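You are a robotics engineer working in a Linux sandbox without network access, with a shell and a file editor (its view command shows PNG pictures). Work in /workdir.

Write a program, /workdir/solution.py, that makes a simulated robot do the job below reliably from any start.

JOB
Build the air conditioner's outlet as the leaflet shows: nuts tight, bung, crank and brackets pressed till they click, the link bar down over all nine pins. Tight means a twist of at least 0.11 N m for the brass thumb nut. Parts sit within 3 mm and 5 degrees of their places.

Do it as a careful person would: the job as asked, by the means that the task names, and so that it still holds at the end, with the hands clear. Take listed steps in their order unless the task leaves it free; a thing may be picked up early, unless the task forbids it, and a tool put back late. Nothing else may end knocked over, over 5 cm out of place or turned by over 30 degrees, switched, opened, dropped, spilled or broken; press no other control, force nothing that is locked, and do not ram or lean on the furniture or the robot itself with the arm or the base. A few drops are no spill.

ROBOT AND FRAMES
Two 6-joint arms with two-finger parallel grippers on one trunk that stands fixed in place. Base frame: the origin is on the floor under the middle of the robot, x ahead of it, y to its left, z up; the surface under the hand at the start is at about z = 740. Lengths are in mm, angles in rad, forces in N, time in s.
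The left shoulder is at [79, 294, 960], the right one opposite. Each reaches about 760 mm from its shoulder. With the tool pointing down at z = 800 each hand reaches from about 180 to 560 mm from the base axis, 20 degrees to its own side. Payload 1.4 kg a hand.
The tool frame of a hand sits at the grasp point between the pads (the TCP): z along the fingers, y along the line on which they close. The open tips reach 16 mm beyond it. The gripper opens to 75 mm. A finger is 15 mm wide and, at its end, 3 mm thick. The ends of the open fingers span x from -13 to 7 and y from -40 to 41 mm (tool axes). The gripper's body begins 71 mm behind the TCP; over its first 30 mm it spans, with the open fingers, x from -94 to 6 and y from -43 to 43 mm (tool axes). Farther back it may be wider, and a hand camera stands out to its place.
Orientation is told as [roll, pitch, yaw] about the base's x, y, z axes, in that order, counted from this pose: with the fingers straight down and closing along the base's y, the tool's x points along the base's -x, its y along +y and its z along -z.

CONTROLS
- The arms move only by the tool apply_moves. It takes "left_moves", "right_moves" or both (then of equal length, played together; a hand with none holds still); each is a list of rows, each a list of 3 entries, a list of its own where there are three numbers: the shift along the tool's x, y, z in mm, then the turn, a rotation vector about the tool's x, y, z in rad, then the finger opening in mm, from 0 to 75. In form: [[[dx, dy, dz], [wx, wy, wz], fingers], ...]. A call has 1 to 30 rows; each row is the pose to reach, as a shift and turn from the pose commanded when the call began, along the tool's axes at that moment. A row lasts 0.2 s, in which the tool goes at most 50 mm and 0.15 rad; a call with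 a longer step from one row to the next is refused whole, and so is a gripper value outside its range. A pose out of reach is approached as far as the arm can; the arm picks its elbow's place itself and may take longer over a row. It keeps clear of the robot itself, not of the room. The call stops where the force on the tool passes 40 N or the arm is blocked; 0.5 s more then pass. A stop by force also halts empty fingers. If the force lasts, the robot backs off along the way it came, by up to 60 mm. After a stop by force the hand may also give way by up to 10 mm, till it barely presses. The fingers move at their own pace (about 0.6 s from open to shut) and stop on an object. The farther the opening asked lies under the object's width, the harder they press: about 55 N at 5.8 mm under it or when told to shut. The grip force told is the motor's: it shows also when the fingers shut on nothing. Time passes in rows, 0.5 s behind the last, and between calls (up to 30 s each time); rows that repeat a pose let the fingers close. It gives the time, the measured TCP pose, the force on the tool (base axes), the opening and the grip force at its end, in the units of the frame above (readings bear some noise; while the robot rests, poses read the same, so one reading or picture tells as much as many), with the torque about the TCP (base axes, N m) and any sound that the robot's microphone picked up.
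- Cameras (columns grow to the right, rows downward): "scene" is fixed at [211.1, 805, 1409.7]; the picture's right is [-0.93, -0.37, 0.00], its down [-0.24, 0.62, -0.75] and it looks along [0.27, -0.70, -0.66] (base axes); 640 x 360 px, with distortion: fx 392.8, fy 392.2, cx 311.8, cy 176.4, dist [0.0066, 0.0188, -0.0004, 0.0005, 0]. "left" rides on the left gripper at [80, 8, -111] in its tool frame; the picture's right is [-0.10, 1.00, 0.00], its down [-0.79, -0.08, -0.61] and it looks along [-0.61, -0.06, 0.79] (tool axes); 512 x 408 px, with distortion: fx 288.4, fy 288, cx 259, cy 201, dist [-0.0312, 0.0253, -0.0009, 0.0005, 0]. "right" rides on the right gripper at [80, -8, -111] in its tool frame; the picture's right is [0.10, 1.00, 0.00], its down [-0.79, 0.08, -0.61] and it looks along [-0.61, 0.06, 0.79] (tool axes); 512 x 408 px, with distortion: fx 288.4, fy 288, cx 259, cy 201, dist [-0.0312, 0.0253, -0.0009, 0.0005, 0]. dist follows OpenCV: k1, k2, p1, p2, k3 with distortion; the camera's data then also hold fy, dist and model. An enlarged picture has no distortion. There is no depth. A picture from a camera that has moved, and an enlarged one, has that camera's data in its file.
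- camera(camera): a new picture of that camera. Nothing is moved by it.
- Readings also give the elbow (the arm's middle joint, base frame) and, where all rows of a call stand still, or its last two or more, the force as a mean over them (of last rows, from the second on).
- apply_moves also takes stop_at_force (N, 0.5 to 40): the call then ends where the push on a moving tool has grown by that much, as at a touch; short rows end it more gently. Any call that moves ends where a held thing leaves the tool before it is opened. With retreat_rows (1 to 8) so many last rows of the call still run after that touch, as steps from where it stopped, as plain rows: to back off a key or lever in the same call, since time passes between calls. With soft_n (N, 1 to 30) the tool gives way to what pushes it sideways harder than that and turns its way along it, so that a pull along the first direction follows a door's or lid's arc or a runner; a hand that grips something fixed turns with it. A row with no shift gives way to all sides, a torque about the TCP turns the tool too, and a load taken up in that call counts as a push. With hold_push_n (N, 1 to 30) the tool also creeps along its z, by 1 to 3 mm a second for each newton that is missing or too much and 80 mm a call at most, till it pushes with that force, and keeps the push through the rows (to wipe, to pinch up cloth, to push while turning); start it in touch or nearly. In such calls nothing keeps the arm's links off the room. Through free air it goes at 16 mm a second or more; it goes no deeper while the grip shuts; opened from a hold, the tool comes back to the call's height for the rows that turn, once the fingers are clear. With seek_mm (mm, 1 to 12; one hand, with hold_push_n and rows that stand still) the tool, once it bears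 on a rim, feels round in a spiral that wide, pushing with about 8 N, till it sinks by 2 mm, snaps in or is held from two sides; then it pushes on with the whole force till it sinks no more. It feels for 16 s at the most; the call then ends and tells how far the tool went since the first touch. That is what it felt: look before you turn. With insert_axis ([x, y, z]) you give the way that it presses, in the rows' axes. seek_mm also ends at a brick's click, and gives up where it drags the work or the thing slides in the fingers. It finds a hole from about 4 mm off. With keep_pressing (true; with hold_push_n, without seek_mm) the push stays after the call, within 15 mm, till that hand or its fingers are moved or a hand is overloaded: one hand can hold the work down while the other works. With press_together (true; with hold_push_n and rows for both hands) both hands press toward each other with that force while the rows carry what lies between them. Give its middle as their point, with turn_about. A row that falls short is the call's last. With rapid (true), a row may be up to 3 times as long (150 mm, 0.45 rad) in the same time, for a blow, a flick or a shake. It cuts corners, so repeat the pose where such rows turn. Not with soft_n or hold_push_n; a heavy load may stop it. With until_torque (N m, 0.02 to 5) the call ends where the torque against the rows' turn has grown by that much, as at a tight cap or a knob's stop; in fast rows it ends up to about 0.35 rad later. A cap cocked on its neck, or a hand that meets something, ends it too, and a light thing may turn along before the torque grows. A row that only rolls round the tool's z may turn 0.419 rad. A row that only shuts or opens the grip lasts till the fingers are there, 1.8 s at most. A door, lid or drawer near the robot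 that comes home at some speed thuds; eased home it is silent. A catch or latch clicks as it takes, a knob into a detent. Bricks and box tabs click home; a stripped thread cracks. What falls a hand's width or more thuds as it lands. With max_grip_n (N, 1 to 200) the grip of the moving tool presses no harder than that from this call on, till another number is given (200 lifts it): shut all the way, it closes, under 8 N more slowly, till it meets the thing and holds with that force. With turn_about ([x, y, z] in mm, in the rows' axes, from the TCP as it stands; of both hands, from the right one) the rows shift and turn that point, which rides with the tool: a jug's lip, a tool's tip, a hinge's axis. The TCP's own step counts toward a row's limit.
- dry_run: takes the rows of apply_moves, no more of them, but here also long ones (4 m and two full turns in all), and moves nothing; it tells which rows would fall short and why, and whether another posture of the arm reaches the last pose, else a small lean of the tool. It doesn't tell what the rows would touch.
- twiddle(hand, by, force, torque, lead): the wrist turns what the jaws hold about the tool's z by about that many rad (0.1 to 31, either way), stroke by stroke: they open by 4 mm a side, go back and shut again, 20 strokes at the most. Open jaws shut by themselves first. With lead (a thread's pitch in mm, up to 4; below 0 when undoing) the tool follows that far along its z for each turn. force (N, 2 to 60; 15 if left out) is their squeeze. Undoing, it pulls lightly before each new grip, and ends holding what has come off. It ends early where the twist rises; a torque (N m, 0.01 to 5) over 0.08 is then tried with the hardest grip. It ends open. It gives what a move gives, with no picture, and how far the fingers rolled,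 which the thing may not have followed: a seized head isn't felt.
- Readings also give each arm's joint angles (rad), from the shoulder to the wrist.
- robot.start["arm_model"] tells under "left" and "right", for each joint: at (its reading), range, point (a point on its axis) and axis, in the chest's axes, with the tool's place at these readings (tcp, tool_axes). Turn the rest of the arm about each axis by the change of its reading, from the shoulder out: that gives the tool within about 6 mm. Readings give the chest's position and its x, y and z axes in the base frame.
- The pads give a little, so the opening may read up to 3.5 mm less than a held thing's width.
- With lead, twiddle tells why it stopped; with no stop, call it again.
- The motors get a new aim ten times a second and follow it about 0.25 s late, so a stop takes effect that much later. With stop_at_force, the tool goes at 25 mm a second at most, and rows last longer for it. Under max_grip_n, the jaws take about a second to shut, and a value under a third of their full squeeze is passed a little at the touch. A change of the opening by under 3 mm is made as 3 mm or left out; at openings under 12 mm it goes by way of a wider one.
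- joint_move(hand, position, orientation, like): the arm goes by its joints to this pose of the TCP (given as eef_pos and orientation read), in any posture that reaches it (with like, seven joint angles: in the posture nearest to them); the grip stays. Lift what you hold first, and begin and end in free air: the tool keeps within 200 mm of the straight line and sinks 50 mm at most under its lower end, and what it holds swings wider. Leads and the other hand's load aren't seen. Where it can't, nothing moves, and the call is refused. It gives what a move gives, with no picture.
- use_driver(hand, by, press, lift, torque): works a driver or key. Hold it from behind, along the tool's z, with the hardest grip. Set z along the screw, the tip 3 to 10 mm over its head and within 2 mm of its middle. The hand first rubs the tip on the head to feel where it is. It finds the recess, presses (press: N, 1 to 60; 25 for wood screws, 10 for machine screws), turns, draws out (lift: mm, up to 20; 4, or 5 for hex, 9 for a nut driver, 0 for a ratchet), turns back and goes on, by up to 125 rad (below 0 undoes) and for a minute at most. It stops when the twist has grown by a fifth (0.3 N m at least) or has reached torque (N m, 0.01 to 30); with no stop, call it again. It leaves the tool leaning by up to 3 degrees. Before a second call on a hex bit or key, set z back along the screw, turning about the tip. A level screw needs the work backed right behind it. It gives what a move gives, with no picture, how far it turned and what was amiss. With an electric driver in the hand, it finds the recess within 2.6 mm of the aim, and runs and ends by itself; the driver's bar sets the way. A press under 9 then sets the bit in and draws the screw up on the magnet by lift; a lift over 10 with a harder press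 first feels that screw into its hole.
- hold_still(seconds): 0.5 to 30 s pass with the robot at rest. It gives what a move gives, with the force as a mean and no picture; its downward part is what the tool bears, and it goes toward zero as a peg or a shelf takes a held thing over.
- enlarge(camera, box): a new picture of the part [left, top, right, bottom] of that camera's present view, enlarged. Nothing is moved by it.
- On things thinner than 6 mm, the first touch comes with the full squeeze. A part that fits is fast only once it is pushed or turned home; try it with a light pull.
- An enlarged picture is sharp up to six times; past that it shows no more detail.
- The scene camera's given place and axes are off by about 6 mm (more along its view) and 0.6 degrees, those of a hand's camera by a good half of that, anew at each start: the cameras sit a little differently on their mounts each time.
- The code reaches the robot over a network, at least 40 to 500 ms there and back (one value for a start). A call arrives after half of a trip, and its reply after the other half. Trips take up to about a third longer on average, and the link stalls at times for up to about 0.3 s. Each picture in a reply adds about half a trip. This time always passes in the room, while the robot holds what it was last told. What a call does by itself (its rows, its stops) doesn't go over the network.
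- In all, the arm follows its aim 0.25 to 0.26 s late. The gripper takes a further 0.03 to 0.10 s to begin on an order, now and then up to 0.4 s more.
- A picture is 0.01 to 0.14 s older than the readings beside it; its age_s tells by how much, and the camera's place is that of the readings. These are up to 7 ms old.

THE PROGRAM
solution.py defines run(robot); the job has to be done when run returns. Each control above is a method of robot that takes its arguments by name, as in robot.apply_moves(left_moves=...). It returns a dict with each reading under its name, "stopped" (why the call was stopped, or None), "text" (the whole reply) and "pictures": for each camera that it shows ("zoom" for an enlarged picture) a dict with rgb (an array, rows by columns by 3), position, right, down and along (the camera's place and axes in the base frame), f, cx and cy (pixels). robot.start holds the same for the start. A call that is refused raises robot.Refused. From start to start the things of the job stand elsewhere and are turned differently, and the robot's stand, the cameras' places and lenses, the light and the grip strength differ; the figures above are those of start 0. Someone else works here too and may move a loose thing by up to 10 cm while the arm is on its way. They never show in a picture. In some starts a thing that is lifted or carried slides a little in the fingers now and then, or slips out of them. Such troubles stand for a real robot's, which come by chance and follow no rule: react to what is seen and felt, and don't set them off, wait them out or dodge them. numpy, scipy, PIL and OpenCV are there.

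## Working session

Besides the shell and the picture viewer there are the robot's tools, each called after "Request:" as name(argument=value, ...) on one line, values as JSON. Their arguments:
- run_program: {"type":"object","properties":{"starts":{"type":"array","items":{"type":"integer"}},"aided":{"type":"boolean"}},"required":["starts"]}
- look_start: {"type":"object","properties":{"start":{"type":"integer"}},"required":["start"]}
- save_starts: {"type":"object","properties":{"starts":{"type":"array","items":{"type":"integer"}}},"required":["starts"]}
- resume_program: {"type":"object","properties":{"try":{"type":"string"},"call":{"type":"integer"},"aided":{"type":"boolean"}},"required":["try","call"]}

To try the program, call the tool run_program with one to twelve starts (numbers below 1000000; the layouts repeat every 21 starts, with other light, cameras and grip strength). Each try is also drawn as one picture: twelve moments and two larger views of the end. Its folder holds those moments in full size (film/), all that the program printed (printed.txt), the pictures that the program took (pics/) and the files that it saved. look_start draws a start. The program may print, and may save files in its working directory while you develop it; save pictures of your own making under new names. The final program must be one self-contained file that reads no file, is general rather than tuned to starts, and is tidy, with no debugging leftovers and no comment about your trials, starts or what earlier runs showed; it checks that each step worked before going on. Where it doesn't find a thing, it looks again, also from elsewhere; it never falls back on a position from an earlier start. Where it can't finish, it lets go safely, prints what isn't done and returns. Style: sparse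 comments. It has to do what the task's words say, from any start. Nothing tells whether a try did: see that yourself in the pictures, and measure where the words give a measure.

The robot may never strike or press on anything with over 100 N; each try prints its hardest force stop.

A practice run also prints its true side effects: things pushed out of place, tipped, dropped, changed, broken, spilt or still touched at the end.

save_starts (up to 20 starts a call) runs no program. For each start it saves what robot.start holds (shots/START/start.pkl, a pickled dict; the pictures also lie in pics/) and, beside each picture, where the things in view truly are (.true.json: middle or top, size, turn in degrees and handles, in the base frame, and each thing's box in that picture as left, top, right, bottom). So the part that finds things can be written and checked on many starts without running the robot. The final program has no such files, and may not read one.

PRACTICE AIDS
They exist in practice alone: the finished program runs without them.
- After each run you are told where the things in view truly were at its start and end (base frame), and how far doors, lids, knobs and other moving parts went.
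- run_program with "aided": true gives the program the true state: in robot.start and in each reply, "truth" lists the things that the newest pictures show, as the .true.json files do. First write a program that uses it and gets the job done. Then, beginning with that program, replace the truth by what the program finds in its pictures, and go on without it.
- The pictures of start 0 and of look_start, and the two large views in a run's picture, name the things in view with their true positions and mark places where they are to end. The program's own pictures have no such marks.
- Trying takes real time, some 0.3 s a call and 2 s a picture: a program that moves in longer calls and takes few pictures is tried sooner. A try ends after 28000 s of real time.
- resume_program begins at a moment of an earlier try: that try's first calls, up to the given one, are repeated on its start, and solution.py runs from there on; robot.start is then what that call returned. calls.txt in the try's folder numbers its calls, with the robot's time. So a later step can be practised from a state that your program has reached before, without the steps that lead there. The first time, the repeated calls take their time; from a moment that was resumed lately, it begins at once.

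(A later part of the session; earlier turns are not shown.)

```bash
cd /workdir && cat src/see.py && cat src/parts.py
```

```text
# ---------------------------------------------------------------- pictures and edge models

class View:
    """An undistorted picture; T is where its camera is thought to be."""

    def __init__(self, picture, T):
        img = np.ascontiguousarray(picture['rgb'])
        self.f = vec(picture['f'], picture.get('fy', picture['f']))
        self.c = vec(picture['cx'], picture['cy']) - 0.5
        if picture.get('dist') is not None:
            K = np.array([[self.f[0], 0, self.c[0]], [0, self.f[1], self.c[1]], [0, 0, 1]])
            mx, my = cv2.initUndistortRectifyMap(K, np.array(picture['dist'], float), None, K,
                                                 img.shape[1::-1], cv2.CV_32FC1)
            img = cv2.remap(img, mx, my, cv2.INTER_CUBIC, borderMode=cv2.BORDER_REPLICATE)
        self.raw = img
        self.img = cv2.GaussianBlur(img.astype(np.float32), (0, 0), 0.8)
        self.h, self.w = img.shape[:2]
        self.T = T
        self.blocked = np.zeros((self.h, self.w), bool)
        self.colours = self.load = self._grain = None

    def grain(self):
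        """The edges' directions as doubled angles, nearly regardless of their contrast."""
        if self._grain is None:
            gx, gy = (cv2.Sobel(self.img, cv2.CV_32F, *d, scale=1 / 8) for d in ((1, 0), (0, 1)))
            xx, yy, xy = (gx * gx).mean(2), (gy * gy).mean(2), (gx * gy).mean(2)
            self._grain = np.dstack([xx - yy, 2 * xy]) / (xx + yy + 9)[..., None]
        return self._grain * ~self.blocked[..., None]

    def window(self, middle, half, size):
        """The geometry of a square cut from the picture and scaled to size, and its pixels here."""
        cut, scale = copy.copy(self), size / (2 * half)
        cut.f, cut.c, cut.w, cut.h = self.f * scale, (self.c - middle + half) * scale, size, size
        return cut, np.stack(np.meshgrid(*[np.arange(size)] * 2), -1) / scale + middle - half

    def pixels(self, local):
        return local[..., :2] / np.maximum(local[..., 2:], 1.0) * self.f + self.c

    def project(self, pts):
        return self.pixels(apply(inv(self.T), pts))

    def on_plane(self, uv, z):
        d = (np.asarray(uv, float) - self.c) / self.f
        d = np.concatenate([d, np.ones(d.shape[:-1] + (1,))], -1) @ self.T[:3, :3].T
        return self.T[:3, 3] + d * ((z - self.T[2, 3]) / np.minimum(d[..., 2:], -0.02))

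    def free(self, uv, margin=2):
        ok = ((uv > margin) & (uv < vec(self.w, self.h) - 1 - margin)).all(-1)
        i = np.where(ok[..., None], uv + 0.5, 0).astype(int)
        return ok & ~self.blocked[i[..., 1], i[..., 0]]


def sample(img, uv):
    uv = uv.astype(np.float32)
    return cv2.remap(img, uv[..., 0], uv[..., 1], cv2.INTER_LINEAR, borderMode=cv2.BORDER_REPLICATE)


def circle(r, n=24, at=(0, 0)):
    a = np.arange(n) * 2 * math.pi / n
    return np.stack([np.cos(a), np.sin(a)], 1) * r + at


def oblong(x0, x1, y0, y1, r=0.0):
    if r == 0:
        return np.array([[x1, y1], [x0, y1], [x0, y0], [x1, y0]], float)
    mids = [(x1 - r, y1 - r), (x0 + r, y1 - r), (x0 + r, y0 + r), (x1 - r, y0 + r)]
    a = np.arange(5) * math.pi / 8
    return np.concatenate([np.stack([np.cos(a + k * math.pi / 2), np.sin(a + k * math.pi / 2)], 1) * r + m
                           for k, m in enumerate(mids)])


def level(outline, z):
    return np.column_stack([outline, np.full(len(outline), float(z))])


def slab(outline, z0, z1):
    return [level(outline, z0), level(outline, z1)]


def block(x0, x1, y0, y1, z0, z1, r=0.0):
    return slab(oblong(x0, x1, y0, y1, r), z0, z1)


def turned(profile, at=(0, 0), n=24):
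    return [level(circle(r, n, at), z) for r, z in profile]


def rod(r, z0, z1, at=(0, 0)):
    return turned([(r, z0), (r, z1)], at)


def moved(T, rings):
    return [apply(T, r) for r in rings]


class Shape:
    """Convex solids, each a stack of rings, and the rims of holes in them; a well is a round hole that one can see into."""

    def __init__(self, solids, holes=(), step=2.0, well=None):
        self.solids, self.well = solids, well
        self.hulls = []
        edges = []
        for rings in solids:
            rings = np.array(rings)
            nxt = np.roll(rings, -1, 1)
            side = np.cross(nxt[1:] - rings[:-1], rings[1:] - nxt[:-1])
            side /= np.linalg.norm(side, axis=2, keepdims=True) + 1e-12
            top = unit(np.cross(rings[-1], nxt[-1]).sum(0))
            foot = -unit(np.cross(rings[0], nxt[0]).sum(0))
            n = rings.shape[1]
            faces = np.concatenate([np.tile(foot, (1, n, 1)), side, np.tile(top, (1, n, 1))])
            normals = np.vstack([side.reshape(-1, 3), top, foot])
            self.hulls.append((normals, (rings.reshape(-1, 3) @ normals.T).max(0)))
            for a, b, n1, n2 in ((rings, nxt, faces[:-1], faces[1:]),
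                                 (rings[:-1], rings[1:], side, np.roll(side, 1, 1))):
                e = np.concatenate([a, b, n1, n2], 2).reshape(-1, 12)
                edges.append(np.column_stack([e, np.zeros(len(e))]))
        for rim in holes:
            nxt = np.roll(rim, -1, 0)
            n = np.tile(unit(np.cross(rim, nxt).sum(0)), (len(rim), 1))
            edges.append(np.column_stack([rim, nxt, n, n, np.ones(len(rim))]))
        self.edges = E = np.vstack(edges)
        length = np.linalg.norm(E[:, 3:6] - E[:, :3], axis=1)
        count = np.where(length > 0.15, np.ceil(length / step), 0).astype(int)
        self.of = k = np.repeat(np.arange(len(E)), count)
        self.at = (np.arange(len(k)) - np.repeat(np.cumsum(count) - count, count) + 0.5) / count[k]
        self.tangent = (E[k, 3:6] - E[k, :3]) / length[k, None]
        self.points = E[k, :3] + self.at[:, None] * (E[k, 3:6] - E[k, :3])
        self.length = length[k] / count[k]
        self.n1, self.n2, self.rim = E[k, 6:9], E[k, 9:12], E[k, 12] > 0
        self.crease = (self.n1 * self.n2).sum(1) < 0.85
        self.corners = np.vstack([np.vstack(r) for r in solids])
        flush = np.zeros(len(k), bool)
        for a, b in ((self.n1, self.n2), (self.n2, self.n1)):
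            beyond = self.points + 0.3 * (b - a * (a * b).sum(1, keepdims=True))
            flush |= self.crease & self.holds(beyond - 0.07 * a) & ~self.holds(beyond + 0.07 * a)
        self.keep(~flush)

    def holds(self, pts):
        return np.any([(pts @ normals.T < offsets).all(1) for normals, offsets in self.hulls], 0)

    def keep(self, which):
        for name in ('of', 'at', 'tangent', 'points', 'length', 'n1', 'n2', 'rim', 'crease'):
            setattr(self, name, getattr(self, name)[which])

    def hides(self, pts, eye, skin=0.12):
        hidden = np.zeros(len(pts), bool)
        for normals, offsets in self.hulls:
            a = pts @ normals.T - offsets + skin
            b = eye @ normals.T - offsets + skin
            t = a / np.where(np.abs(a - b) < 1e-9, 1e-9, a - b)
            enter = np.where(a > 0, np.where(b > 0, 2, t), 0).max(1)
            leave = np.where((b > 0) & (a <= 0), t, 1).min(1)
            hidden |= enter < leave
        if self.well is not None:
            middle = self.well.mean(0)
            through = pts + (eye - pts) * ((middle[2] - pts[:, 2:]) / (eye[2] - pts[:, 2:]))
            hidden &= np.linalg.norm(through - middle, axis=1) > np.linalg.norm(self.well[0] - middle) - 1
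        return hidden

    def seen(self, eye, outline=False):
        """The edge points that show from eye."""
        ray = eye - self.points
        f1, f2 = (self.n1 * ray).sum(1) > 0, (self.n2 * ray).sum(1) > 0
        k = np.flatnonzero((f1 != f2) | (f1 & (self.rim | (self.crease & (not outline)))))
        out = (self.n1[k] + self.n2[k]) * 0.15
        return k[~self.hides(self.points[k] + out, eye)], f1 != f2


def disc(r):
    return cv2.getStructuringElement(cv2.MORPH_ELLIPSE, (2 * int(r) + 1,) * 2)


def silhouette(solids, view, T, grow=0, floor=-1e9):
    m = np.zeros((view.h, view.w), np.uint8)
    C = inv(view.T)
    for rings in solids:
        local = apply(C, np.maximum(apply(T, np.vstack(rings)), (-1e9, -1e9, floor)))
        if local[:, 2].min() > 10:
            uv = np.clip(view.pixels(local), -8000, 8000)
            cv2.fillConvexPoly(m, cv2.convexHull(np.round(uv * 16).astype(np.int32)), 1, shift=4)
    return (cv2.dilate(m, disc(grow)) if grow else m) > 0


def edge_points(shape, view, T, outline=False, screens=()):
    """Visible edge points with their pixels and outward normals in the picture."""
    C = inv(view.T) @ T
    eye = inv(C)[:3, 3]
    k, contour = shape.seen(eye, outline)
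    P = apply(C, shape.points[k])
    uv = view.pixels(P)
    keep = view.free(uv) & (P[:, 2] > 30)
    for other, To in screens:
        if keep.any():
            keep[keep] = ~other.hides(apply(inv(To) @ T, shape.points[k[keep]]),
                                      apply(inv(To), view.T[:3, 3]), -0.6)
    k, P, uv = k[keep], P[keep], uv[keep]
    t = view.pixels(P + 0.1 * shape.tangent[k] @ C[:3, :3].T) - uv
    size = np.linalg.norm(t, axis=1) + 1e-9
    n = np.stack([t[:, 1], -t[:, 0]], 1) / size[:, None]
    out = np.where(shape.rim[k, None], np.cross(shape.tangent[k], shape.n1[k]), shape.n1[k] + shape.n2[k])
    n *= np.where(((view.pixels(P + 0.1 * out @ C[:3, :3].T) - uv) * n).sum(1) < 0, -1, 1)[:, None]
    return k, uv, n, size * 10 * shape.length[k], contour[k]


def edge_search(img, uv, n, reach, sign):
    """Offset along n to the likeliest edge, and its strength; sign > 0 asks for darker inside."""
    s = np.arange(-math.ceil(reach) - 2, math.ceil(reach) + 3.0)
    t = np.stack([-n[:, 1], n[:, 0]], 1)
    line = uv[:, None] + s[None, :, None] * n[:, None]
    prof = sum(sample(img, line + d * t[:, None]) for d in (-1.2, 0, 1.2)).reshape(len(uv), len(s), -1) / 3
    g = (prof[:, 2:] - prof[:, :-2]) / 2
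    mag = np.sqrt((g * g).mean(2))
    mag = np.where(g.sum(2) * sign[:, None] < 0, 0, mag)
    mid = mag[:, 1:-1]
    peak = (mid >= mag[:, :-2]) & (mid > mag[:, 2:])
    worth = peak * mid / (mid + 6.0) * np.exp(-0.5 * (s[2:-2] / (0.7 * reach)) ** 2)
    j = worth.argmax(1)
    i = np.arange(len(uv))
    a, b, c = mag[i, j], mag[i, j + 1], mag[i, j + 2]
    return s[j + 2] + np.clip(0.5 * (a - c) / np.minimum(a - 2 * b + c, -1e-6), -0.5, 0.5), b * (worth[i, j] > 0)


def outline_search(away, body, uv, n):
    """The same for the outline of a patch; away tells how far each pixel lies outside it, and body is the shape's own."""
    here, *around = sample(away, uv + vec([0, 0], [2, 0], [0, 2], [-2, 0], [0, -2])[:, None])
    slope = np.subtract(around[:2], around[2:]).T
    outer = (sample(body.astype(np.uint8), (uv + 2.5 * n)[None])[0] == 0) & np.isfinite(here + slope.sum(1))
    way = np.where((outer & (here > 1))[:, None], slope, n)
    return way / (np.linalg.norm(way, axis=1, keepdims=True) + 1e-6), np.where(outer, -here, 0), 10.0 * outer


class Fit:
    """A pose with its covariance (in the pivot's axes) and the share of edges that agree."""

    def __init__(self, T, cov, score, amount):
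        self.T, self.cov, self.score, self.amount = T, cov, score, amount


def fit(shape, views, T0, sigma, pivot=None, reaches=(12, 8, 5, 3, 2), outline=False, dark=0,
        screens=(), start=None, away=None, floor=-1e9):
    """Refines T0 on the pictures' edges, or on a patch's outline; sigma is how far it may be off, in the pivot's axes."""
    P = np.eye(4) if pivot is None else pivot
    sigma = np.asarray(sigma, float)
    prior = np.diag(1 / (sigma * vec(1, 1, 1, DEG, DEG, DEG)) ** 2) if sigma.ndim == 1 else np.linalg.inv(sigma)
    T, H, score, amount = (T0 if start is None else start), prior, 0.0, 0.0
    pts = apply(inv(P), shape.points)
    for reach in reaches:
        found = []
        for view in views:
            k, uv, n, length, contour = edge_points(shape, view, T, outline, screens)
            if len(k):
                if away is None:
                    d, g = edge_search(view.img, uv, n, reach, np.where(shape.rim[k], 1 if dark <= 0 else -1, dark * contour))
                else:
                    n, d, g = outline_search(away, silhouette(shape.solids, view, T), uv, n)
                    g *= apply(T, shape.points[k])[:, 2] > floor
                found.append((view, k, uv + d[:, None] * n, n, np.minimum(length / 6, 1), g, contour | shape.rim[k]))
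        if not found:
            return Fit(T, np.linalg.inv(prior), 0.0, 0.0)
        for spread in (0.6 * reach, 0.4 * reach, 0.25 * reach):
            H, b = prior.copy(), -prior @ log(inv(T0 @ P) @ T @ P)
            agree = amount = 0.0
            for view, k, target, n, share, g, sure in found:
                C = inv(view.T) @ T @ P
                X = apply(C, pts[k])
                r = ((target - view.pixels(X)) * n).sum(1)
                a = n * view.f / X[:, 2:]
                a = np.column_stack([a, -(a * X[:, :2]).sum(1) / X[:, 2]]) @ C[:3, :3]
                J = np.column_stack([a, np.cross(pts[k], a)])
                w = share * g * g / (g * g + 9) / (1 + (r / spread) ** 2) ** 2 / max(spread, 0.7) ** 2
                H += J.T @ (J * w[:, None])
                b += J.T @ (w * r)
                agree += (share * sure * (np.abs(r) < 1.5) * (g > 1.5)).sum()
                amount += (share * sure).sum()
            T = T @ P @ exp(np.linalg.solve(H, b)) @ inv(P)
            score = agree / max(amount, 1e-6)
    return Fit(T, np.linalg.inv(H), score, amount)


def slides(view, uv, n, weight, spread, blur):
    """The shifts in the picture at which these edges find most of their like."""
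    far = int(min(3.5 * math.sqrt(np.linalg.eigvalsh(spread)[1]), 200))
    grain = np.pad(cv2.GaussianBlur(view.grain(), (0, 0), blur), ((far, far), (far, far), (0, 0)))
    corner = np.round(uv).astype(int)
    angle = np.column_stack([n[:, 0] ** 2 - n[:, 1] ** 2, 2 * n[:, 0] * n[:, 1]])
    lo = corner.min(0)
    stencil = np.zeros(tuple(np.ptp(corner, axis=0)[::-1] + 1) + (2,), np.float32)
    np.add.at(stencil, tuple((corner - lo).T[::-1]), angle * (weight / weight.sum())[:, None])
    window = grain[lo[1]:lo[1] + len(stencil) + 2 * far, lo[0]:lo[0] + stencil.shape[1] + 2 * far]
    worth = cv2.matchTemplate(np.ascontiguousarray(window, np.float32), stencil, cv2.TM_CCORR)
    d = np.stack(np.meshgrid(*[np.arange(-far, far + 1.0)] * 2), -1)
    worth *= np.exp(-np.einsum('abi,ij,abj->ab', d, np.linalg.inv(spread), d) / 40).astype(np.float32)
    peaks = np.argwhere((worth == cv2.dilate(worth, disc(4))) & (worth >= 0.6 * worth.max()))
    return [d[p] for p in sorted(map(tuple, peaks), key=lambda p: -worth[p])[:4]]


def locate(shape, view, T, cov, pivot, tint=None, **how):
    """Like fit, but searches as far as cov allows; tint marks the pixels of the shape's colour."""
    def edges(T):
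        return edge_points(shape, view, T, how.get('outline', False), how.get('screens', ()))

    def worth(found):
        share = 1.0
        if tint is not None:
            k, uv, n, length, contour = edges(found.T)
            if contour.any():
                inner = (uv - 2.5 * n)[None, contour]
                share = 0.5 + 0.5 * np.average(sample(tint.astype(np.float32), inner)[0], weights=length[contour] + 1e-6)
        return found.score * found.amount ** 0.3 * share

    best, most = Fit(T, cov, 0.0, 0.0), 0.0
    draws = np.random.default_rng(0).standard_normal((4, 6)) @ np.linalg.cholesky(cov).T
    for draw in [np.zeros(6)] + [s * d for d in draws for s in (1, -1)]:
        guess = T @ pivot @ exp(draw) @ inv(pivot)
        k, uv, n, length, contour = edges(guess)
        if len(k) < 8:
            break
        C = inv(view.T) @ guess @ pivot
        pts = apply(inv(pivot), shape.points[k])
        A = np.stack([(view.pixels(apply(C @ exp(d), pts)) - uv) / d.sum() for d in np.diag(0.01 * MM_DEG)], 2)
        mean = A.mean(0)
        spread = mean @ cov @ mean.T + np.eye(2)
        rest = math.sqrt(np.einsum('pik,kl,pil->p', A - mean, cov, A - mean).mean())
        reach = min(max(2.0 * rest + 2.5, 4.0), 22.0)
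        reaches = [reach] + [r for r in (15, 10, 7, 4.5) if r < 0.8 * reach] + [3, 2]
        shifts = []
        if spread.trace() > 4:
            shifts = slides(view, uv, n, length * np.where(contour | shape.rim[k], 1, 0.4), spread, min(1 + 0.6 * rest, 6))
        for d in shifts + [np.zeros(2)] * all(np.hypot(*d) > 3 for d in shifts):
            start = guess @ pivot @ exp(cov @ mean.T @ np.linalg.solve(spread, d)) @ inv(pivot)
            found = fit(shape, [view], T, cov, pivot, reaches, start=start, **how)
            found.worth = worth(found)
            if found.worth > most:
                best, most = found, found.worth
        if best.score > 0.88 or rest < 3:
            break
    return best


# ---------------------------------------------------------------- what the things look like

ACROSS = rot_z(math.pi / 2) @ rot_x(math.pi / 2)
RAIL_Y, RAIL_TOP = 13.0, 15.0
VANE_X = [-185.0 + 40 * i for i in range(8)]
STUD_X = (132.0, 184.0)
MOTOR_X = 158.0
DRAIN = (-20.0, 42.0)
SOCKETS = ((-195.0, -39.0), (195.0, -39.0))
MOTOR_HOLE = (45.0, 0.0)
BAR_HOLES = [-171.5 + 40 * i for i in range(8)] + [171.5]
VANE_NESTS = [(x, y) for x in (-120, -40, 40, 120) for y in (-22, 22)]


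def base_shape():
    solids = [block(-205, 205, -63, 63.3, 3.9, 4.2), block(-205, 111.9, 2, 24, 4.2, RAIL_TOP),
              block(-205, 111.7, 60.2, 63.35, 4.2, 22.4), rod(9.1, 4.2, 13.1, DRAIN)]
    holes = [level(circle(4.3, 16, (x, RAIL_Y)), RAIL_TOP) for x in VANE_X] + [level(circle(5.2, 20, DRAIN), 13.1)]
    for x, y in SOCKETS:
        solids.append(block(x - 9, x + 9, y - 15.9, y + 15.9, 4.2, 15, 2))
        holes.append(level(oblong(x - 4.3, x + 4.3, y - 10.3, y + 10.3), 15))
    for x in STUD_X:
        solids += [rod(5.9, 4.2, 22, (x, RAIL_Y)), turned([(2.55, 22), (2.55, 37), (2.0, 37.9)], (x, RAIL_Y))]
    return Shape(solids, holes, 2.5)


def vane_shape():
    blade = np.array([[21.3, 12.1], [21.3, 55.6], [1.9, 55.6], [-22.8, 43.7], [-24.85, 39.5], [-24.85, 19.2],
                      [-19.9, 12.1]])
    return Shape([turned([(2.7, 0), (3.88, 1.3), (3.88, 9.85)]), rod(9, 9.85, 11.85), moved(ACROSS, slab(blade, -1.24, 1.24)),
                  rod(4.6, 52.4, 55.8, (0, 17)), turned([(2.18, 55.8), (2.18, 64.1), (0.5, 67)], (0, 17))], step=1.2)


def crank_shape():
    return Shape([rod(6.5, 0, 35), block(-4.7, 4.7, 0, 21.6, 29.2, 34.99, 4),
                  turned([(2.2, 35), (2.2, 43), (0.6, 46)], (0, 17))], step=1)


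def bracket_shape():
    tenon = [level(oblong(d - 4, 4 - d, d - 10, 10 - d), z) for d, z in ((1.35, 0), (0, 1.3), (0, 10.25))]
    prongs = [[level(oblong(d - 5.9, 5.9 - d, y + d - 4.8, y + 4.8 - d), z) for d, z in ((0, 22.2), (0, 32.9), (2.1, 35))]
              for y in (10.2, -10.2)]
    return Shape([tenon, block(-5.9, 5.9, -15, 15, 10.25, 22.2)] + prongs, step=1)


def motor_shape():
    round_end, square_end = oblong(-33, 33, -7, 7, 6), oblong(-33, 33, -7, 7, 3.5)
    plate = np.vstack([round_end[:5], square_end[5:15], round_end[15:]])
    return Shape([turned([(13.3, 0), (14.1, 1.1), (14.1, 19.4)]), slab(plate, 19.0, 19.4),
                  turned([(2.41, 19.4), (2.41, 30.6), (1.9, 31.1)])],
                 [level(circle(3.17, 16, (x, 0)), 19.4) for x in (-26, 26)], step=1)


def bung_shape():
    return Shape([turned([(3.9, 0), (4.95, 1.1), (4.95, 7.5)]), turned([(8.5, 7.5), (8.5, 17.6), (7.5, 18.6)])], step=1)


def nut_shape():
    return Shape([rod(6.3, 0, 4.75), turned([(9.92, 4.75), (9.92, 13.05), (9.2, 14)])], [level(circle(2.8, 16), 14)], step=1)


def bar_shape():
    blocks = [block(x - 11.7, x + 11.7, -6.9, 6.9, 4.9, 10.6) for x in (-111.5, -31.5, 48.5)]
    return Shape([block(-180, 180, -7, 7, 0, 4.9, 3.5)] + blocks,
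                 [level(circle(2.93, 16, (x, 0)), 4.9) for x in BAR_HOLES])


def louvre_shape():
    y = np.linspace(1, -1, 9)
    section = np.vstack([np.column_stack([21 * y, 1.1 + 7.5 * (1 - y * y)]), [[-21, 0], [21, 0]]])
    return Shape([moved(ACROSS, slab(section, -186, 186)), block(186, 203, -5, 5, 0, 6), block(-203, -186, -5, 5, 0, 6)])


def rack_shape():
    return Shape([block(-150, 150, -62, 62, 0, 7.5)] + [block(x - 2.5, x + 2.5, -60, 60, 7.5, 18) for x in (-120, 120)],
                 step=4)


def vane_block_shape():
    return Shape([block(-150, 150, -45, 45, 0, 15)], [level(circle(4.4, 16, p), 15) for p in VANE_NESTS], step=3)


def parts_block_shape():
    holes = [circle(5.5, 16, (-115, 25)), circle(14.8, 24, MOTOR_HOLE)]
    holes += [oblong(104.5, 125.5, y - 4.5, y + 4.5) for y in (-25, 25)]
    return Shape([block(-150, 150, -52, 52, 0, 15, 2.5), rod(2.4, 15, 25, (-115, -25))],
                 [level(h, 15) for h in holes], step=3, well=level(holes[1], 15))


def finger_solids(opening):
    """Each finger as tip, middle and root, in the tool's axes."""
    solids = []
    for side in (1, -1):
        def ring(z, x0, x1, y0, y1):
            return level(oblong(x0, x1, *sorted(side * (opening / 2 + 0.14 + y) for y in (y0, y1))), z)
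        knee, middle = ring(-11.4, -26.2, 6.8, 0, 7.5), ring(-33, -49.1, 7.3, 2.6, 16)
        solids += [[knee, ring(15, -6.3, 7, 0, 2.7), ring(16, -3.1, 5.6, 0, 2.4)], [middle, knee],
                   [ring(-54, -84, 7.5, 4, 25), middle]]
    return solids


def gripper_solids(opening):
    reach = max(opening / 2 + 28, 44)
    return finger_solids(opening) + [block(-96, 8, -reach, reach, -72, -52), block(-96, 8, -46, 46, -92, -72)]


def leaflet_shape():
    return Shape([moved(rot_x(-29 * DEG), block(-210, 210, 0, 1, 0, 297))], step=8)


BEAM = Shape([block(-80, 165, y, y + 43, 793, 853) for y in range(-430, 430, 43)], step=500)
MAT, DARK, PALE, WOOD, BRASS, ORANGE, RED, BLUE = range(1, 9)


class Kind:
    """A sort of thing. ups are the directions in it that can point up when it is at rest, propped those that
    can while it leans on something, turn is the angle after which it looks the same (0: round), and blur and
    scale_blur tell how far one picture's fit may be off (mm and degrees; share of the distance)."""

    def __init__(self, name, shape, colour, count=1, ups=((0, 0, 1),), turn=360, dark=0, propped=(),
                 blur=(0.1, 0.1, 0.1, 0.7, 0.7, 0.5), scale_blur=0.006):
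        self.name, self.shape, self.colour, self.count, self.turn = name, shape, colour, count, turn
        self.blur, self.scale_blur, self.dark = vec(*blur), scale_blur, dark
        self.low, self.high = shape.corners.min(0), shape.corners.max(0)
        self.middle, self.radius = (self.low + self.high) / 2, np.linalg.norm(self.high - self.low) / 2
        self.rests = [self.rest(up) for up in ups]
        self.leanings = [self.set_down(turn(a * DEG) @ pose(R=rest[:3, :3]))
                         for rest in self.rests for turn in (rot_x, rot_y) for a in (-25, 25)]
        self.leanings += [self.rest(up) for up in propped]

    def rest(self, up):
        return self.set_down(pose(R=Rotation.align_vectors([UP], [unit(vec(*up))])[0].as_matrix()))

    def set_down(self, R):
        """The pose with that turn in which it rests over the origin."""
        return shift(*-apply(R, self.middle)[:2], -apply(R, self.shape.corners)[:, 2].min()) @ R


LARGE = dict(blur=(0.12, 0.12, 0.12, 0.06, 0.06, 0.03), scale_blur=0.001)
LONG = dict(blur=(0.1, 0.1, 0.1, 0.15, 0.15, 0.03), scale_blur=0.001)
ROUGH = dict(blur=(0.5, 0.5, 0.5, 0.2, 0.2, 0.2))
ANY_WAY = ((0, 0, 1), (1, 0, 0), (0, 0, -1))
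BASE = Kind('base', base_shape(), PALE, **LARGE)
LEAFLET = Kind('leaflet', leaflet_shape(), PALE, blur=(3, 3, 3, 1, 1, 1), scale_blur=0.02)
RACK = Kind('rack', rack_shape(), WOOD, turn=180, **ROUGH)
VANE_BLOCK = Kind('vane block', vane_block_shape(), WOOD, turn=180, blur=(0.2, 0.2, 0.2, 0.1, 0.1, 0.1), scale_blur=0.003)
PARTS_BLOCK = Kind('parts block', parts_block_shape(), WOOD, **ROUGH)
BAR = Kind('link bar', bar_shape(), BLUE, **LONG)
LOUVRE = Kind('louvre', louvre_shape(), PALE, turn=180, **LONG)
BUNG = Kind('bung', bung_shape(), RED, ups=ANY_WAY + ((0.88, 0, 0.48),), turn=0)
MOTOR = Kind('motor', motor_shape(), PALE)
NUT = Kind('nut', nut_shape(), BRASS, 2, ANY_WAY + ((0.8, 0, 0.6),), turn=0)
CRANK = Kind('crank', crank_shape(), ORANGE,
             ups=[(0, 0, 1)] + [(math.sin(a * DEG), math.cos(a * DEG), 0) for a in (96, -96, 60, -60, 30, -30, 0)] +
             [(0, -0.89, 0.46), (0, 0.42, -0.89)])
VANE = Kind('vane', vane_shape(), DARK, 8, ((0, 0, 1), (0.98, 0.13, -0.15), (-0.98, 0.13, -0.15)), dark=1,
            propped=[(x, y, 0) for x in (-0.6, 0, 0.6) for y in (-1, 1)])
BRACKET = Kind('bracket', bracket_shape(), PALE, 2, ANY_WAY + ((0, 1, 0),), turn=180)
SMALL = (BUNG, NUT, CRANK, BRACKET, MOTOR, VANE)
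CLICKING = (BUNG, CRANK, BRACKET)
KINDS = SMALL + (BASE, LEAFLET, RACK, VANE_BLOCK, PARTS_BLOCK, BAR, LOUVRE)
BOARDS = {BASE: 4.2, RACK: 7.5, VANE_BLOCK: 15.0, PARTS_BLOCK: 15.0}
# Places in a board at which parts rest at another height: x, y, radius and that height.
HOLLOWS = {BASE: [(x, RAIL_Y, 12, RAIL_TOP) for x in VANE_X] + [(x, RAIL_Y, 6, 28.3) for x in STUD_X] +
                 [(MOTOR_X, RAIL_Y, 12, 28.0), (*DRAIN, 5, 9.5)] + [(x, y, 10, 7.5) for x, y in SOCKETS],
           VANE_BLOCK: [(x, y, 6, 5.0) for x, y in VANE_NESTS],
           PARTS_BLOCK: [(-115, 25, 7, 7.5), (*MOTOR_HOLE, 15, 4.0), (115, 25, 10, 4.7), (115, -25, 10, 4.7)]}


class Thing:
    def __init__(self, kind, T=None, seat=None):
        self.kind, self.T, self.seat, self.worth = kind, T, seat, 0.0
        self.held = self.lodged = self.fast = False

    def middle(self):
        return apply(self.T, self.kind.middle)


# The leaflet's steps: the part, its places on the base, and how far it goes in from the first touch.
STEPS = ((BUNG, [shift(*DRAIN, 5.6)], 7.5),
         (MOTOR, [shift(MOTOR_X, RAIL_Y, 3.9)], 15.8),
         (NUT, [shift(x, RAIL_Y, 23.3) for x in STUD_X], 14.6),
         (CRANK, [shift(MOTOR_X, RAIL_Y, 25.6)], 9.3),
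         (VANE, [shift(x, RAIL_Y, 5) for x in VANE_X[3::-1]], 10.0),
         (VANE, [shift(x, RAIL_Y, 5) for x in VANE_X[:3:-1]], 10.0),
         (BAR, [shift(-13.5, RAIL_Y + 17, 60.8)], 11.2),
         (BRACKET, [shift(x, y, 4.7) for x, y in SOCKETS], 10.3),
         (LOUVRE, [shift(0, SOCKETS[0][1], 26.9)], 12.8))
Task = collections.namedtuple('Task', 'kind seat entry')
TASKS = [Task(kind, seat, entry) for kind, seats, entry in STEPS for seat in seats]
```

```bash
cd /workdir && sed -n 1,400p src/job.py
```

```text
# ---------------------------------------------------------------- the job

PARKED = ((220, 500, 990), 30)
FINGER_VIEWS = (((420, 100, 900), -10, 10), ((400, 200, 900), -30, 10), ((440, 40, 900), -20, 20))
SURVEY = (((400, 150, 980), -10, 10), ((480, 40, 1000), -50, 20, 20), ((450, 250, 1000), -60, 10, 10),
          ((400, 170, 990), -80, -10, 10), ((310, 240, 990), -40), ((215, 200, 980), -90),
          ((420, 440, 1010), -80, -20, 10), ((460, 390, 990), 110, -10, -10), ((370, 320, 980), 120, 0, -10),
          ((215, 330, 980), 90))
SNAP_TRAVEL = {BUNG: 4.5, CRANK: 3.0, BRACKET: 3.0}
# Where a hole is sought, along and across the camera's line of sight, which the pictures tell least about.
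NUDGES = ((0, 0), (0, 0), (-2.2, 0), (1.8, 0), (-4.4, 0), (0, 1.3), (0, -1.3), (3.8, 0), (-1, 0))
# Sideways shift and rise, counted from the rim, of a part that feels for its hole.
SPIRAL = ([((0.5 + i / 18) * circle(1, 6)[i % 6], 0.5 - i / 8) for i in range(24)] +
          [(np.zeros(2), z) for z in (-3, -3.7, -4.4, -5, -5.1, -5)])
# A nut is drawn up to this twist, under this push, in turns of so many degrees, once it is no higher than this over its seat.
TIGHT, LEAN, WRENCHES, SNUG_AT = 0.18, 16.0, (11, 14, 17), 1.8
VANE_PIN = shift(0, 17, 58)
AXES = np.vstack([np.eye(3), -np.eye(3)])


class Trouble(Exception):
    """Something didn't go as it was meant to."""


def mirrored(hand, p, yaw, pitch=0, roll=0):
    s = SIDE[hand]
    return aimed((p[0], p[1] * s, p[2]), yaw * s, pitch, roll * s)


def surroundings(kind, T, margin):
    box = np.stack(np.meshgrid(*zip(kind.low - margin, kind.high + margin)), -1).reshape(-1, 3)
    return apply(T, box)


def misfit(kind, T, goal):
    """How far the part's foot lies beside its goal and over it, each at worst."""
    foot = level(oblong(kind.low[0], kind.high[0], kind.low[1], kind.high[1]) * (1 if kind in (BAR, LOUVRE) else 0.5), 0)
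    d = apply(T, foot) - apply(goal, foot)
    return np.hypot(d[:, 0], d[:, 1]).max(), d[:, 2].max()


def near_end(kind, T, hand):
    ends = apply(T, [(side * (kind.high[0] - 30), 0, 5) for side in (1, -1)])
    return min(ends, key=lambda p: shoulder_distance(hand, p))


def in_place(kind, T, seat):
    d = inv(seat) @ T
    yaw = wrap(heading(d) / DEG, kind.turn) if kind.turn else 0
    beside, over = misfit(kind, d, rot_z(heading(d) - yaw * DEG))
    if kind is LOUVRE:
        # Once it is down between the brackets' prongs, it can be off only lengthwise.
        return abs(d[0, 3]) < 4.5 and beside < 8 and over < 7
    widest, highest = {NUT: (2.7, 2.5 + LEFT_AT[NUT]), BAR: (3.2, 3.6)}.get(kind, (2.7, 2.5))
    return beside < widest and over < highest and abs(yaw) < 4 and tilt(d) < 4.5 * DEG


class Job:
    def __init__(self, robot):
        self.belief = Belief(robot.start)
        self.scene = Scene(self.belief)
        self.planner, self.refused = Planner(self.scene), robot.Refused
        self.arms = {hand: Arm(robot, hand, self.belief) for hand in SIDE}
        self.lost, self.searches = collections.defaultdict(list), -1
        self.busy = sorted(SIDE, key=lambda hand: abs(self.arms[hand].read[1, 3]))

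    # ------------------------------------------------------------ getting about

    def use(self, hand):
        """That arm, with the other one out of its way."""
        for other in [h for h in self.busy if h != hand]:
            self.travel(self.arms[other], mirrored(other, *PARKED), 75)
            self.busy.remove(other)
        self.busy = [hand] * (hand is not None)
        return self.arms.get(hand)

    def travel(self, arm, T, opening=None):
        for _ in range(3):
            way = self.planner.way(arm, T, opening or 0)
            if arm.swing(way[:-1]) and arm.swing(way[-1:], 4, opening):
                return arm.trim()
            if arm.held:
                self.check_load(arm)
        raise Trouble('the arm was stopped on its way')

    def go(self, arm, T, step, stir=0, **how):
        if not arm.line(T, step, stir, **how):
            if arm.held:
                self.check_load(arm)
            raise Trouble('the arm was stopped')

    def hover(self, arm, T, step=6, **how):
        self.go(arm, T, step, 6, **how)
        if arm.force[2] < 4:
            arm.trim()

    def hit(self, arm, T):
        """Brings the tool to T, and rather a little too low than too high."""
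        lower = 0.0
        for _ in range(4):
            miss = (arm.pose() - T)[:3, 3]
            if np.hypot(*miss[:2]) < 0.9 and -1.5 < miss[2] < 0.4 + lower / 2:
                return
            lower = np.clip(lower + 0.6 * miss[2], 0, 1.5)
            self.go(arm, raised(T, -lower), 2, 5)

    # ------------------------------------------------------------ looking

    def calibrate(self, arm):
        for view in FINGER_VIEWS:
            self.travel(arm, mirrored(arm.hand, *view), 75)
            views = [arm.look()] + [arm.look(apply(arm.pose(), [(0, y, 4)]), 4) for y in (-38, 38)]
            if self.belief.match_fingers(arm.hand, views):
                return
        raise Trouble('the fingers do not show in their camera')

    def survey(self, first=False):
        views = []
        for hand in sorted(SIDE, key=lambda h: h not in self.busy):
            arm = self.use(hand)
            if first:
                self.calibrate(arm)
            for view in SURVEY:
                self.travel(arm, mirrored(hand, *view), 75)
                views.append(arm.look())
        self.scene.study(views)
        if self.scene.base is None:
            raise Trouble('the base was not found')

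    def approach(self, hand, p, which=0, wide=False):
        """Brings a camera, if it can be that hand's, close to p; which tells from which side."""
        options, hands = [], sorted(SIDE, key=lambda h: h != hand)
        for short in range(0, 400, 60):
            for hand in hands:
                if len(options) <= which:
                    near = p + short * unit((root(hand) - p) * (1, 1, 0))
                    options += [(hand, T) for T in self.planner.vantages(hand, near, wide)]
            if options:
                break
        else:
            raise Trouble('no camera gets near enough')
        hand, T = options[which % len(options)]
        arm = self.use(hand)
        self.travel(arm, T, 75)
        return arm

    def spot(self, view, board, slip=None, but=None):
        """Whether the board shows in the picture; where the louvre hides the base, the link bar stands in for it."""
        good = False
        if board.kind is BASE and any(t.held or t.seat is not None for t in self.scene.all(LOUVRE)):
            for bar in [t for t in self.scene.all(BAR) if t.seat is not None and t is not but]:
                self.belief.put(bar, board.T @ bar.seat, (0.7, 0.5, 0.5, 1, 0.2, 0.15), board.T, board)
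                good = self.scene.see(view, bar, 0.7).good
                self.belief.forget(bar)
        return self.scene.see(view, board, 0.6, None if good else slip).good or good

    def sight(self, arm, board):
        """Makes sure of where the base or a block lies; says whether it shows from here, about where it was."""
        self.belief.loosen(board, (1.5, 1.5, 0, 0, 0, 0.5))
        if self.spot(arm.look(), board, (8, 8, 0, 0, 0, 3)):
            return True
        for view in SURVEY[:4]:
            self.travel(arm, mirrored(arm.hand, *view))
            view = arm.look()
            if self.scene.see(view, board, 0.8, (8, 8, 0, 0, 0, 3)).good:
                break
            if self.scene.find_large(board.kind, [view], 0.6) and self.scene.see(view, board, 0.65).good:
                break
        return False

    def inspect(self, thing, hand):
        """Makes sure where and how a loose part lies; what isn't plain must be borne out from another side."""
        kind, guessed = thing.kind, False
        for which in range(4 if kind in SMALL else 2):
            arm = self.approach(hand, thing.middle(), which)
            view = arm.look()
            self.scene.review(view)
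            if thing not in self.scene.things:
                break
            if kind in SMALL:
                view = arm.look(thing.middle() + (kind.radius + 18) * AXES, 4)
            if thing.lodged or kind not in SMALL:
                self.belief.loosen(thing, (2, 2, 0.2, 0.3, 0.3, 4) if kind in SMALL else (4, 4, 1, 0.5, 0.3, 1))
            if (thing.lodged or kind not in SMALL or guessed) and self.scene.see(view, thing, 0.62 if guessed else 0.7).good:
                return kind in SMALL or self.find_end(thing, hand)
            guessed = kind in SMALL and self.scene.examine(view, thing)
            if guessed and (thing.worth > 1.25 or which == 3):
                return
        self.scene.mistaken.append((kind, thing.middle()))
        self.scene.forget(thing)
        raise Trouble('the %s is not where it seemed to be' % kind.name)

    def find_end(self, thing, hand):
        for _ in range(3):
            view = self.approach(hand, near_end(thing.kind, thing.T, hand)).look()
            as_thought = self.scene.sort_out(view, thing)
            self.scene.see(view, thing, 0.7)
            if as_thought:
                return

    def search(self, kind):
        """Looks for a missing part, first around where one was lost."""
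        for p in self.lost[kind][::-1][:2] * 2:
            if self.scene.missing(kind):
                self.searches += 1
                view = self.approach(nearest_hand(p), p, self.searches % 4, True).look()
                self.scene.review(view)
                if kind in SMALL:
                    self.scene.find_small([view], True)
                else:
                    any(self.scene.find_large(kind, [view], 0.7, fallen) for fallen in (None, 6, 28, 62))
        if not self.scene.loose(kind):
            self.survey()

    def check_load(self, arm, view=None, touched=True):
        """Sees how the part sits in the fingers now; it turns far only where it has touched something."""
        thing = arm.held
        if arm.dropped or arm.width < arm.grip_width / 2:
            self.belief.reframe(thing, arm.hand, arm.q, arm.pose(), False)
            self.scene.forget(thing)
            arm.held = None
            arm.line(raised(arm.pose(), 30), 8, 2)
            raise Trouble('the %s has slipped out of the fingers' % thing.kind.name)
        view = view or arm.look(surroundings(thing.kind, arm.pose() @ thing.T, 8))
        self.belief.loosen(thing, (0.15, 0.05, 0.15, 0.1, 0.4, 0.1), np.zeros(3))
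        return self.scene.see(view, thing, 0.5, (3, 0.3, 3, 1, 8 if touched else 3, 1))

    def read_seat(self, arm, thing, guess):
        """Where the part sits on the base as this camera sees it, or None if it doesn't show there."""
        base, kind = self.scene.base, thing.kind
        view = arm.look(surroundings(kind, base.T @ guess, 16), 4)
        self.spot(view, base, but=thing)
        spread = (1.5, 1.5, 3, 1.5, 1.5, 4 if kind.turn else 0.1) if kind in SMALL else (1.5, 1.5, 3, 2, 0.8, 0.4)
        self.belief.put(thing, base.T @ guess, spread, base.T, base)
        if kind is LOUVRE:
            self.scene.sort_out(view, thing)
        found = self.scene.see(view, thing, 0.6, (0, 0, 0, 0, 0, 20) if kind in (VANE, CRANK) else None)
        return inv(base.T) @ thing.T if found.good else None

    def measure(self, hand, thing, guess, seat):
        """The part's pose on the base; a doubtful one is looked at again from elsewhere."""
        sits = None
        for which in range(-1, 3):
            T = self.scene.base.T @ guess
            p = near_end(LOUVRE, T, hand) if thing.kind is LOUVRE else apply(T, thing.kind.middle)
            if which >= 0 or hand in self.busy and self.arms[hand].sees(p):
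                arm = self.arms[hand] if which < 0 else self.approach(hand, p, which)
                seen = self.read_seat(arm, thing, guess) if self.sight(arm, self.scene.base) else None
                if seen is not None and (sits is not None or in_place(thing.kind, seen, seat)):
                    return seen
                sits = sits if seen is None else seen
        return sits

    # ------------------------------------------------------------ picking and placing

    def grasp(self, arm, thing, leg):
        kind, grip = thing.kind, thing.T @ leg.G
        opening = self.planner.opening(thing, grip, leg.first_clear)
        clear = apply(thing.T, kind.shape.corners)[:, 2].max() - apply(grip, CLOUD)[:, 2].min() + 5
        self.travel(arm, raised(grip, clear + 25), min(leg.width + 40, 75))
        for rise in (clear, 0):
            found = self.scene.see(arm.look(surroundings(kind, thing.T, 15), 4), thing, 0.45)
            if found.shown and not found.good:
                raise Trouble('the %s does not lie as it did' % kind.name)
            if rise:
                self.hover(arm, raised(thing.T @ leg.G, rise), 12, opening=opening)
        self.go(arm, thing.T @ leg.G, 5, 6)
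        self.scene.see(arm.look(surroundings(kind, thing.T, 8)), thing)
        self.hit(arm, thing.T @ leg.G)
        self.belief.reframe(thing, arm.hand, arm.q, arm.pose(), True)
        arm.held, arm.dropped, arm.clicked, thing.lodged = thing, False, False, False
        arm.fingers(0, max_grip_n=200)
        arm.grip_width = arm.width
        centre = apply(thing.T, leg.centre)
        thing.T = shift(y=-centre[1]) @ thing.T
        self.belief.loosen(thing, (0.4, 0.2, 0.4, 1, 2, 1.5), centre)
        if not -3.6 < arm.width - leg.width < 1.5 or arm.width < 0.7:
            self.release(arm, max(leg.first_clear, arm.width))
            raise Trouble('the fingers did not close on the %s' % kind.name)

    def lift(self, arm, leg):
        start, kind = arm.pose(), arm.held.kind
        self.go(arm, raised(start, 14), 3.5)
        self.go(arm, raised(start, 40), 13, 2)
        found = self.check_load(arm)
        if found.amount > 25 and found.score < 0.25:
            self.go(arm, raised(start, 14), 13)
            arm.line(start, 3.5, 2)
            self.release(arm, leg.first_clear)
            raise Trouble('the %s has turned in the fingers' % kind.name)

    def release(self, arm, clear):
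        thing, T = arm.held, arm.pose()
        self.belief.reframe(thing, arm.hand, arm.q, T, False)
        self.belief.loosen(thing, (1, 1, 2, 2, 2, 2 * bool(thing.kind.turn)))
        arm.held = None
        arm.fingers(self.planner.opening(thing, T, clear), 2)
        arm.line(raised(T, 35), 7, 2)

    def watch(self, arm, anchor, goal, touched=False):
        """One picture of the held part together with where it is to go."""
        thing = arm.held
        view = arm.look(np.vstack([surroundings(thing.kind, T, 14) for T in (arm.pose() @ thing.T, goal)]), 3.5)
        if anchor:
            self.spot(view, anchor, (2, 2, 0, 0, 0, 0.5))
        self.check_load(arm, view, touched)

    def place(self, arm, site, onto):
        """Lowers the held part onto the site, or into it."""
        thing, kind, entry = arm.held, arm.held.kind, site.entry
        seated = site.anchor is self.scene.base
        clicks = seated and kind in CLICKING
        last = SNAP_TRAVEL[kind] if clicks else LEFT_AT[kind] - 0.7 if seated else 0.3
        nudge = np.zeros(2)

        def goal(rise=0.0, aside=0.0):
            return shift(*nudge + aside) @ self.planner.world(site) @ shift(z=rise) @ onto

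        def aim(*how):
            return goal(*how) @ inv(thing.T)

        def possible():
            return self.planner.possible(arm, aim(0 if clicks else last, -nudge), 1.3 if clicks else 3.5)

        def depth():
            """How far the part has gone in, and how it lies beside the hole."""
            with self.belief.trial():
                self.belief.loosen(site.anchor, (2, 2, 3, 1, 1, 1), goal()[:3, 3])
                self.watch(arm, site.anchor, goal(), True)
                T = arm.pose() @ thing.T
                return entry - misfit(kind, T, goal())[1], (T - goal())[:2, 3] + nudge

        def arrive():
            for _ in range(2):
                if not possible():
                    raise Trouble('the %s does not get to its place as it is held' % kind.name)
                self.travel(arm, raised(aim(), entry + 25))
                if not site.anchor or self.sight(arm, site.anchor):
                    return
            raise Trouble('the %s does not lie as it did' % site.anchor.kind.name)

        arrive()
        self.watch(arm, site.anchor, goal())
        if not entry:
            self.hover(arm, raised(aim(), 8), 8)
            self.watch(arm, site.anchor, goal())
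            return arm.line(raised(aim(), -0.7), 1.5, 3)
        presses = 0
        for tries, (along, aside) in enumerate(NUDGES):
            if presses == 3 or not possible():
                break
            ray = unit((goal() - aim() @ self.belief.mount(arm.hand))[:2, 3])
            across = vec(-ray[1], ray[0])
            nudge = (0.5 - along if kind is BUNG else along) * ray + aside * across
            for _ in range(3):
                command = arm.aim(aim(entry + 3))
                self.hover(arm, aim(entry + 3))
                self.watch(arm, site.anchor, goal(), tries > 0)
                if gap(command, arm.aim(aim(entry + 3)))[0] < 1.5 and misfit(kind, arm.pose() @ thing.T, goal())[0] < 2:
                    break
            if tries:
                arm.play([arm.aim(aim(entry + rise, aside)) for aside, rise in SPIRAL])
            dip = 5 if kind in SMALL else 8
            arm.line(aim(entry - dip), 1.5, 3)
            sunk, beside = depth()
            # The bung only enters its hole under a push, so it must be seen to stand right over it.
            centred = np.linalg.norm(beside - nudge) < 2.5 and abs(beside @ across) < 0.5 + 0.15 * tries
            inside = sunk > 3 or clicks and kind is BUNG and sunk > 0.3 and centred
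            if not inside and sunk > 1.2:
                arm.line(aim(entry - dip - 2.5), 1.5, 3)
                inside = depth()[0] > max(3.5, sunk + 1.2)
            if inside:
                arm.line(aim(last), 2, 3)
                if not clicks or self.press(arm) or depth()[0] > 3.2:
                    return
                presses += 1
            self.go(arm, aim(entry + 6), 3)
            self.hover(arm, arm.spun(aim(entry + 12), 0.006), 3)
            if not self.sight(arm, site.anchor):
                arrive()
        raise Trouble('the %s does not go in' % kind.name)

    @staticmethod
    def press(arm):
        thing = arm.held
        thing.fast = arm.press((arm.pose() @ thing.T)[:3, 3], 35, SNAP_TRAVEL[thing.kind] + 1)
        return thing.fast

    def leave(self, arm, leg):
        thing, site = arm.held, leg.site
        self.place(arm, site, leg.onto)
        self.release(arm, leg.last_clear)
        thing.lodged = site.entry > 0
        if thing.lodged:
            T = self.planner.world(site)
            self.belief.put(thing, T @ leg.onto, (0.5, 0.5, 0.4, 0.4, 0.4, 2), T, site.anchor)

    def put_down(self, arm, leg, home, spare_seats):
```

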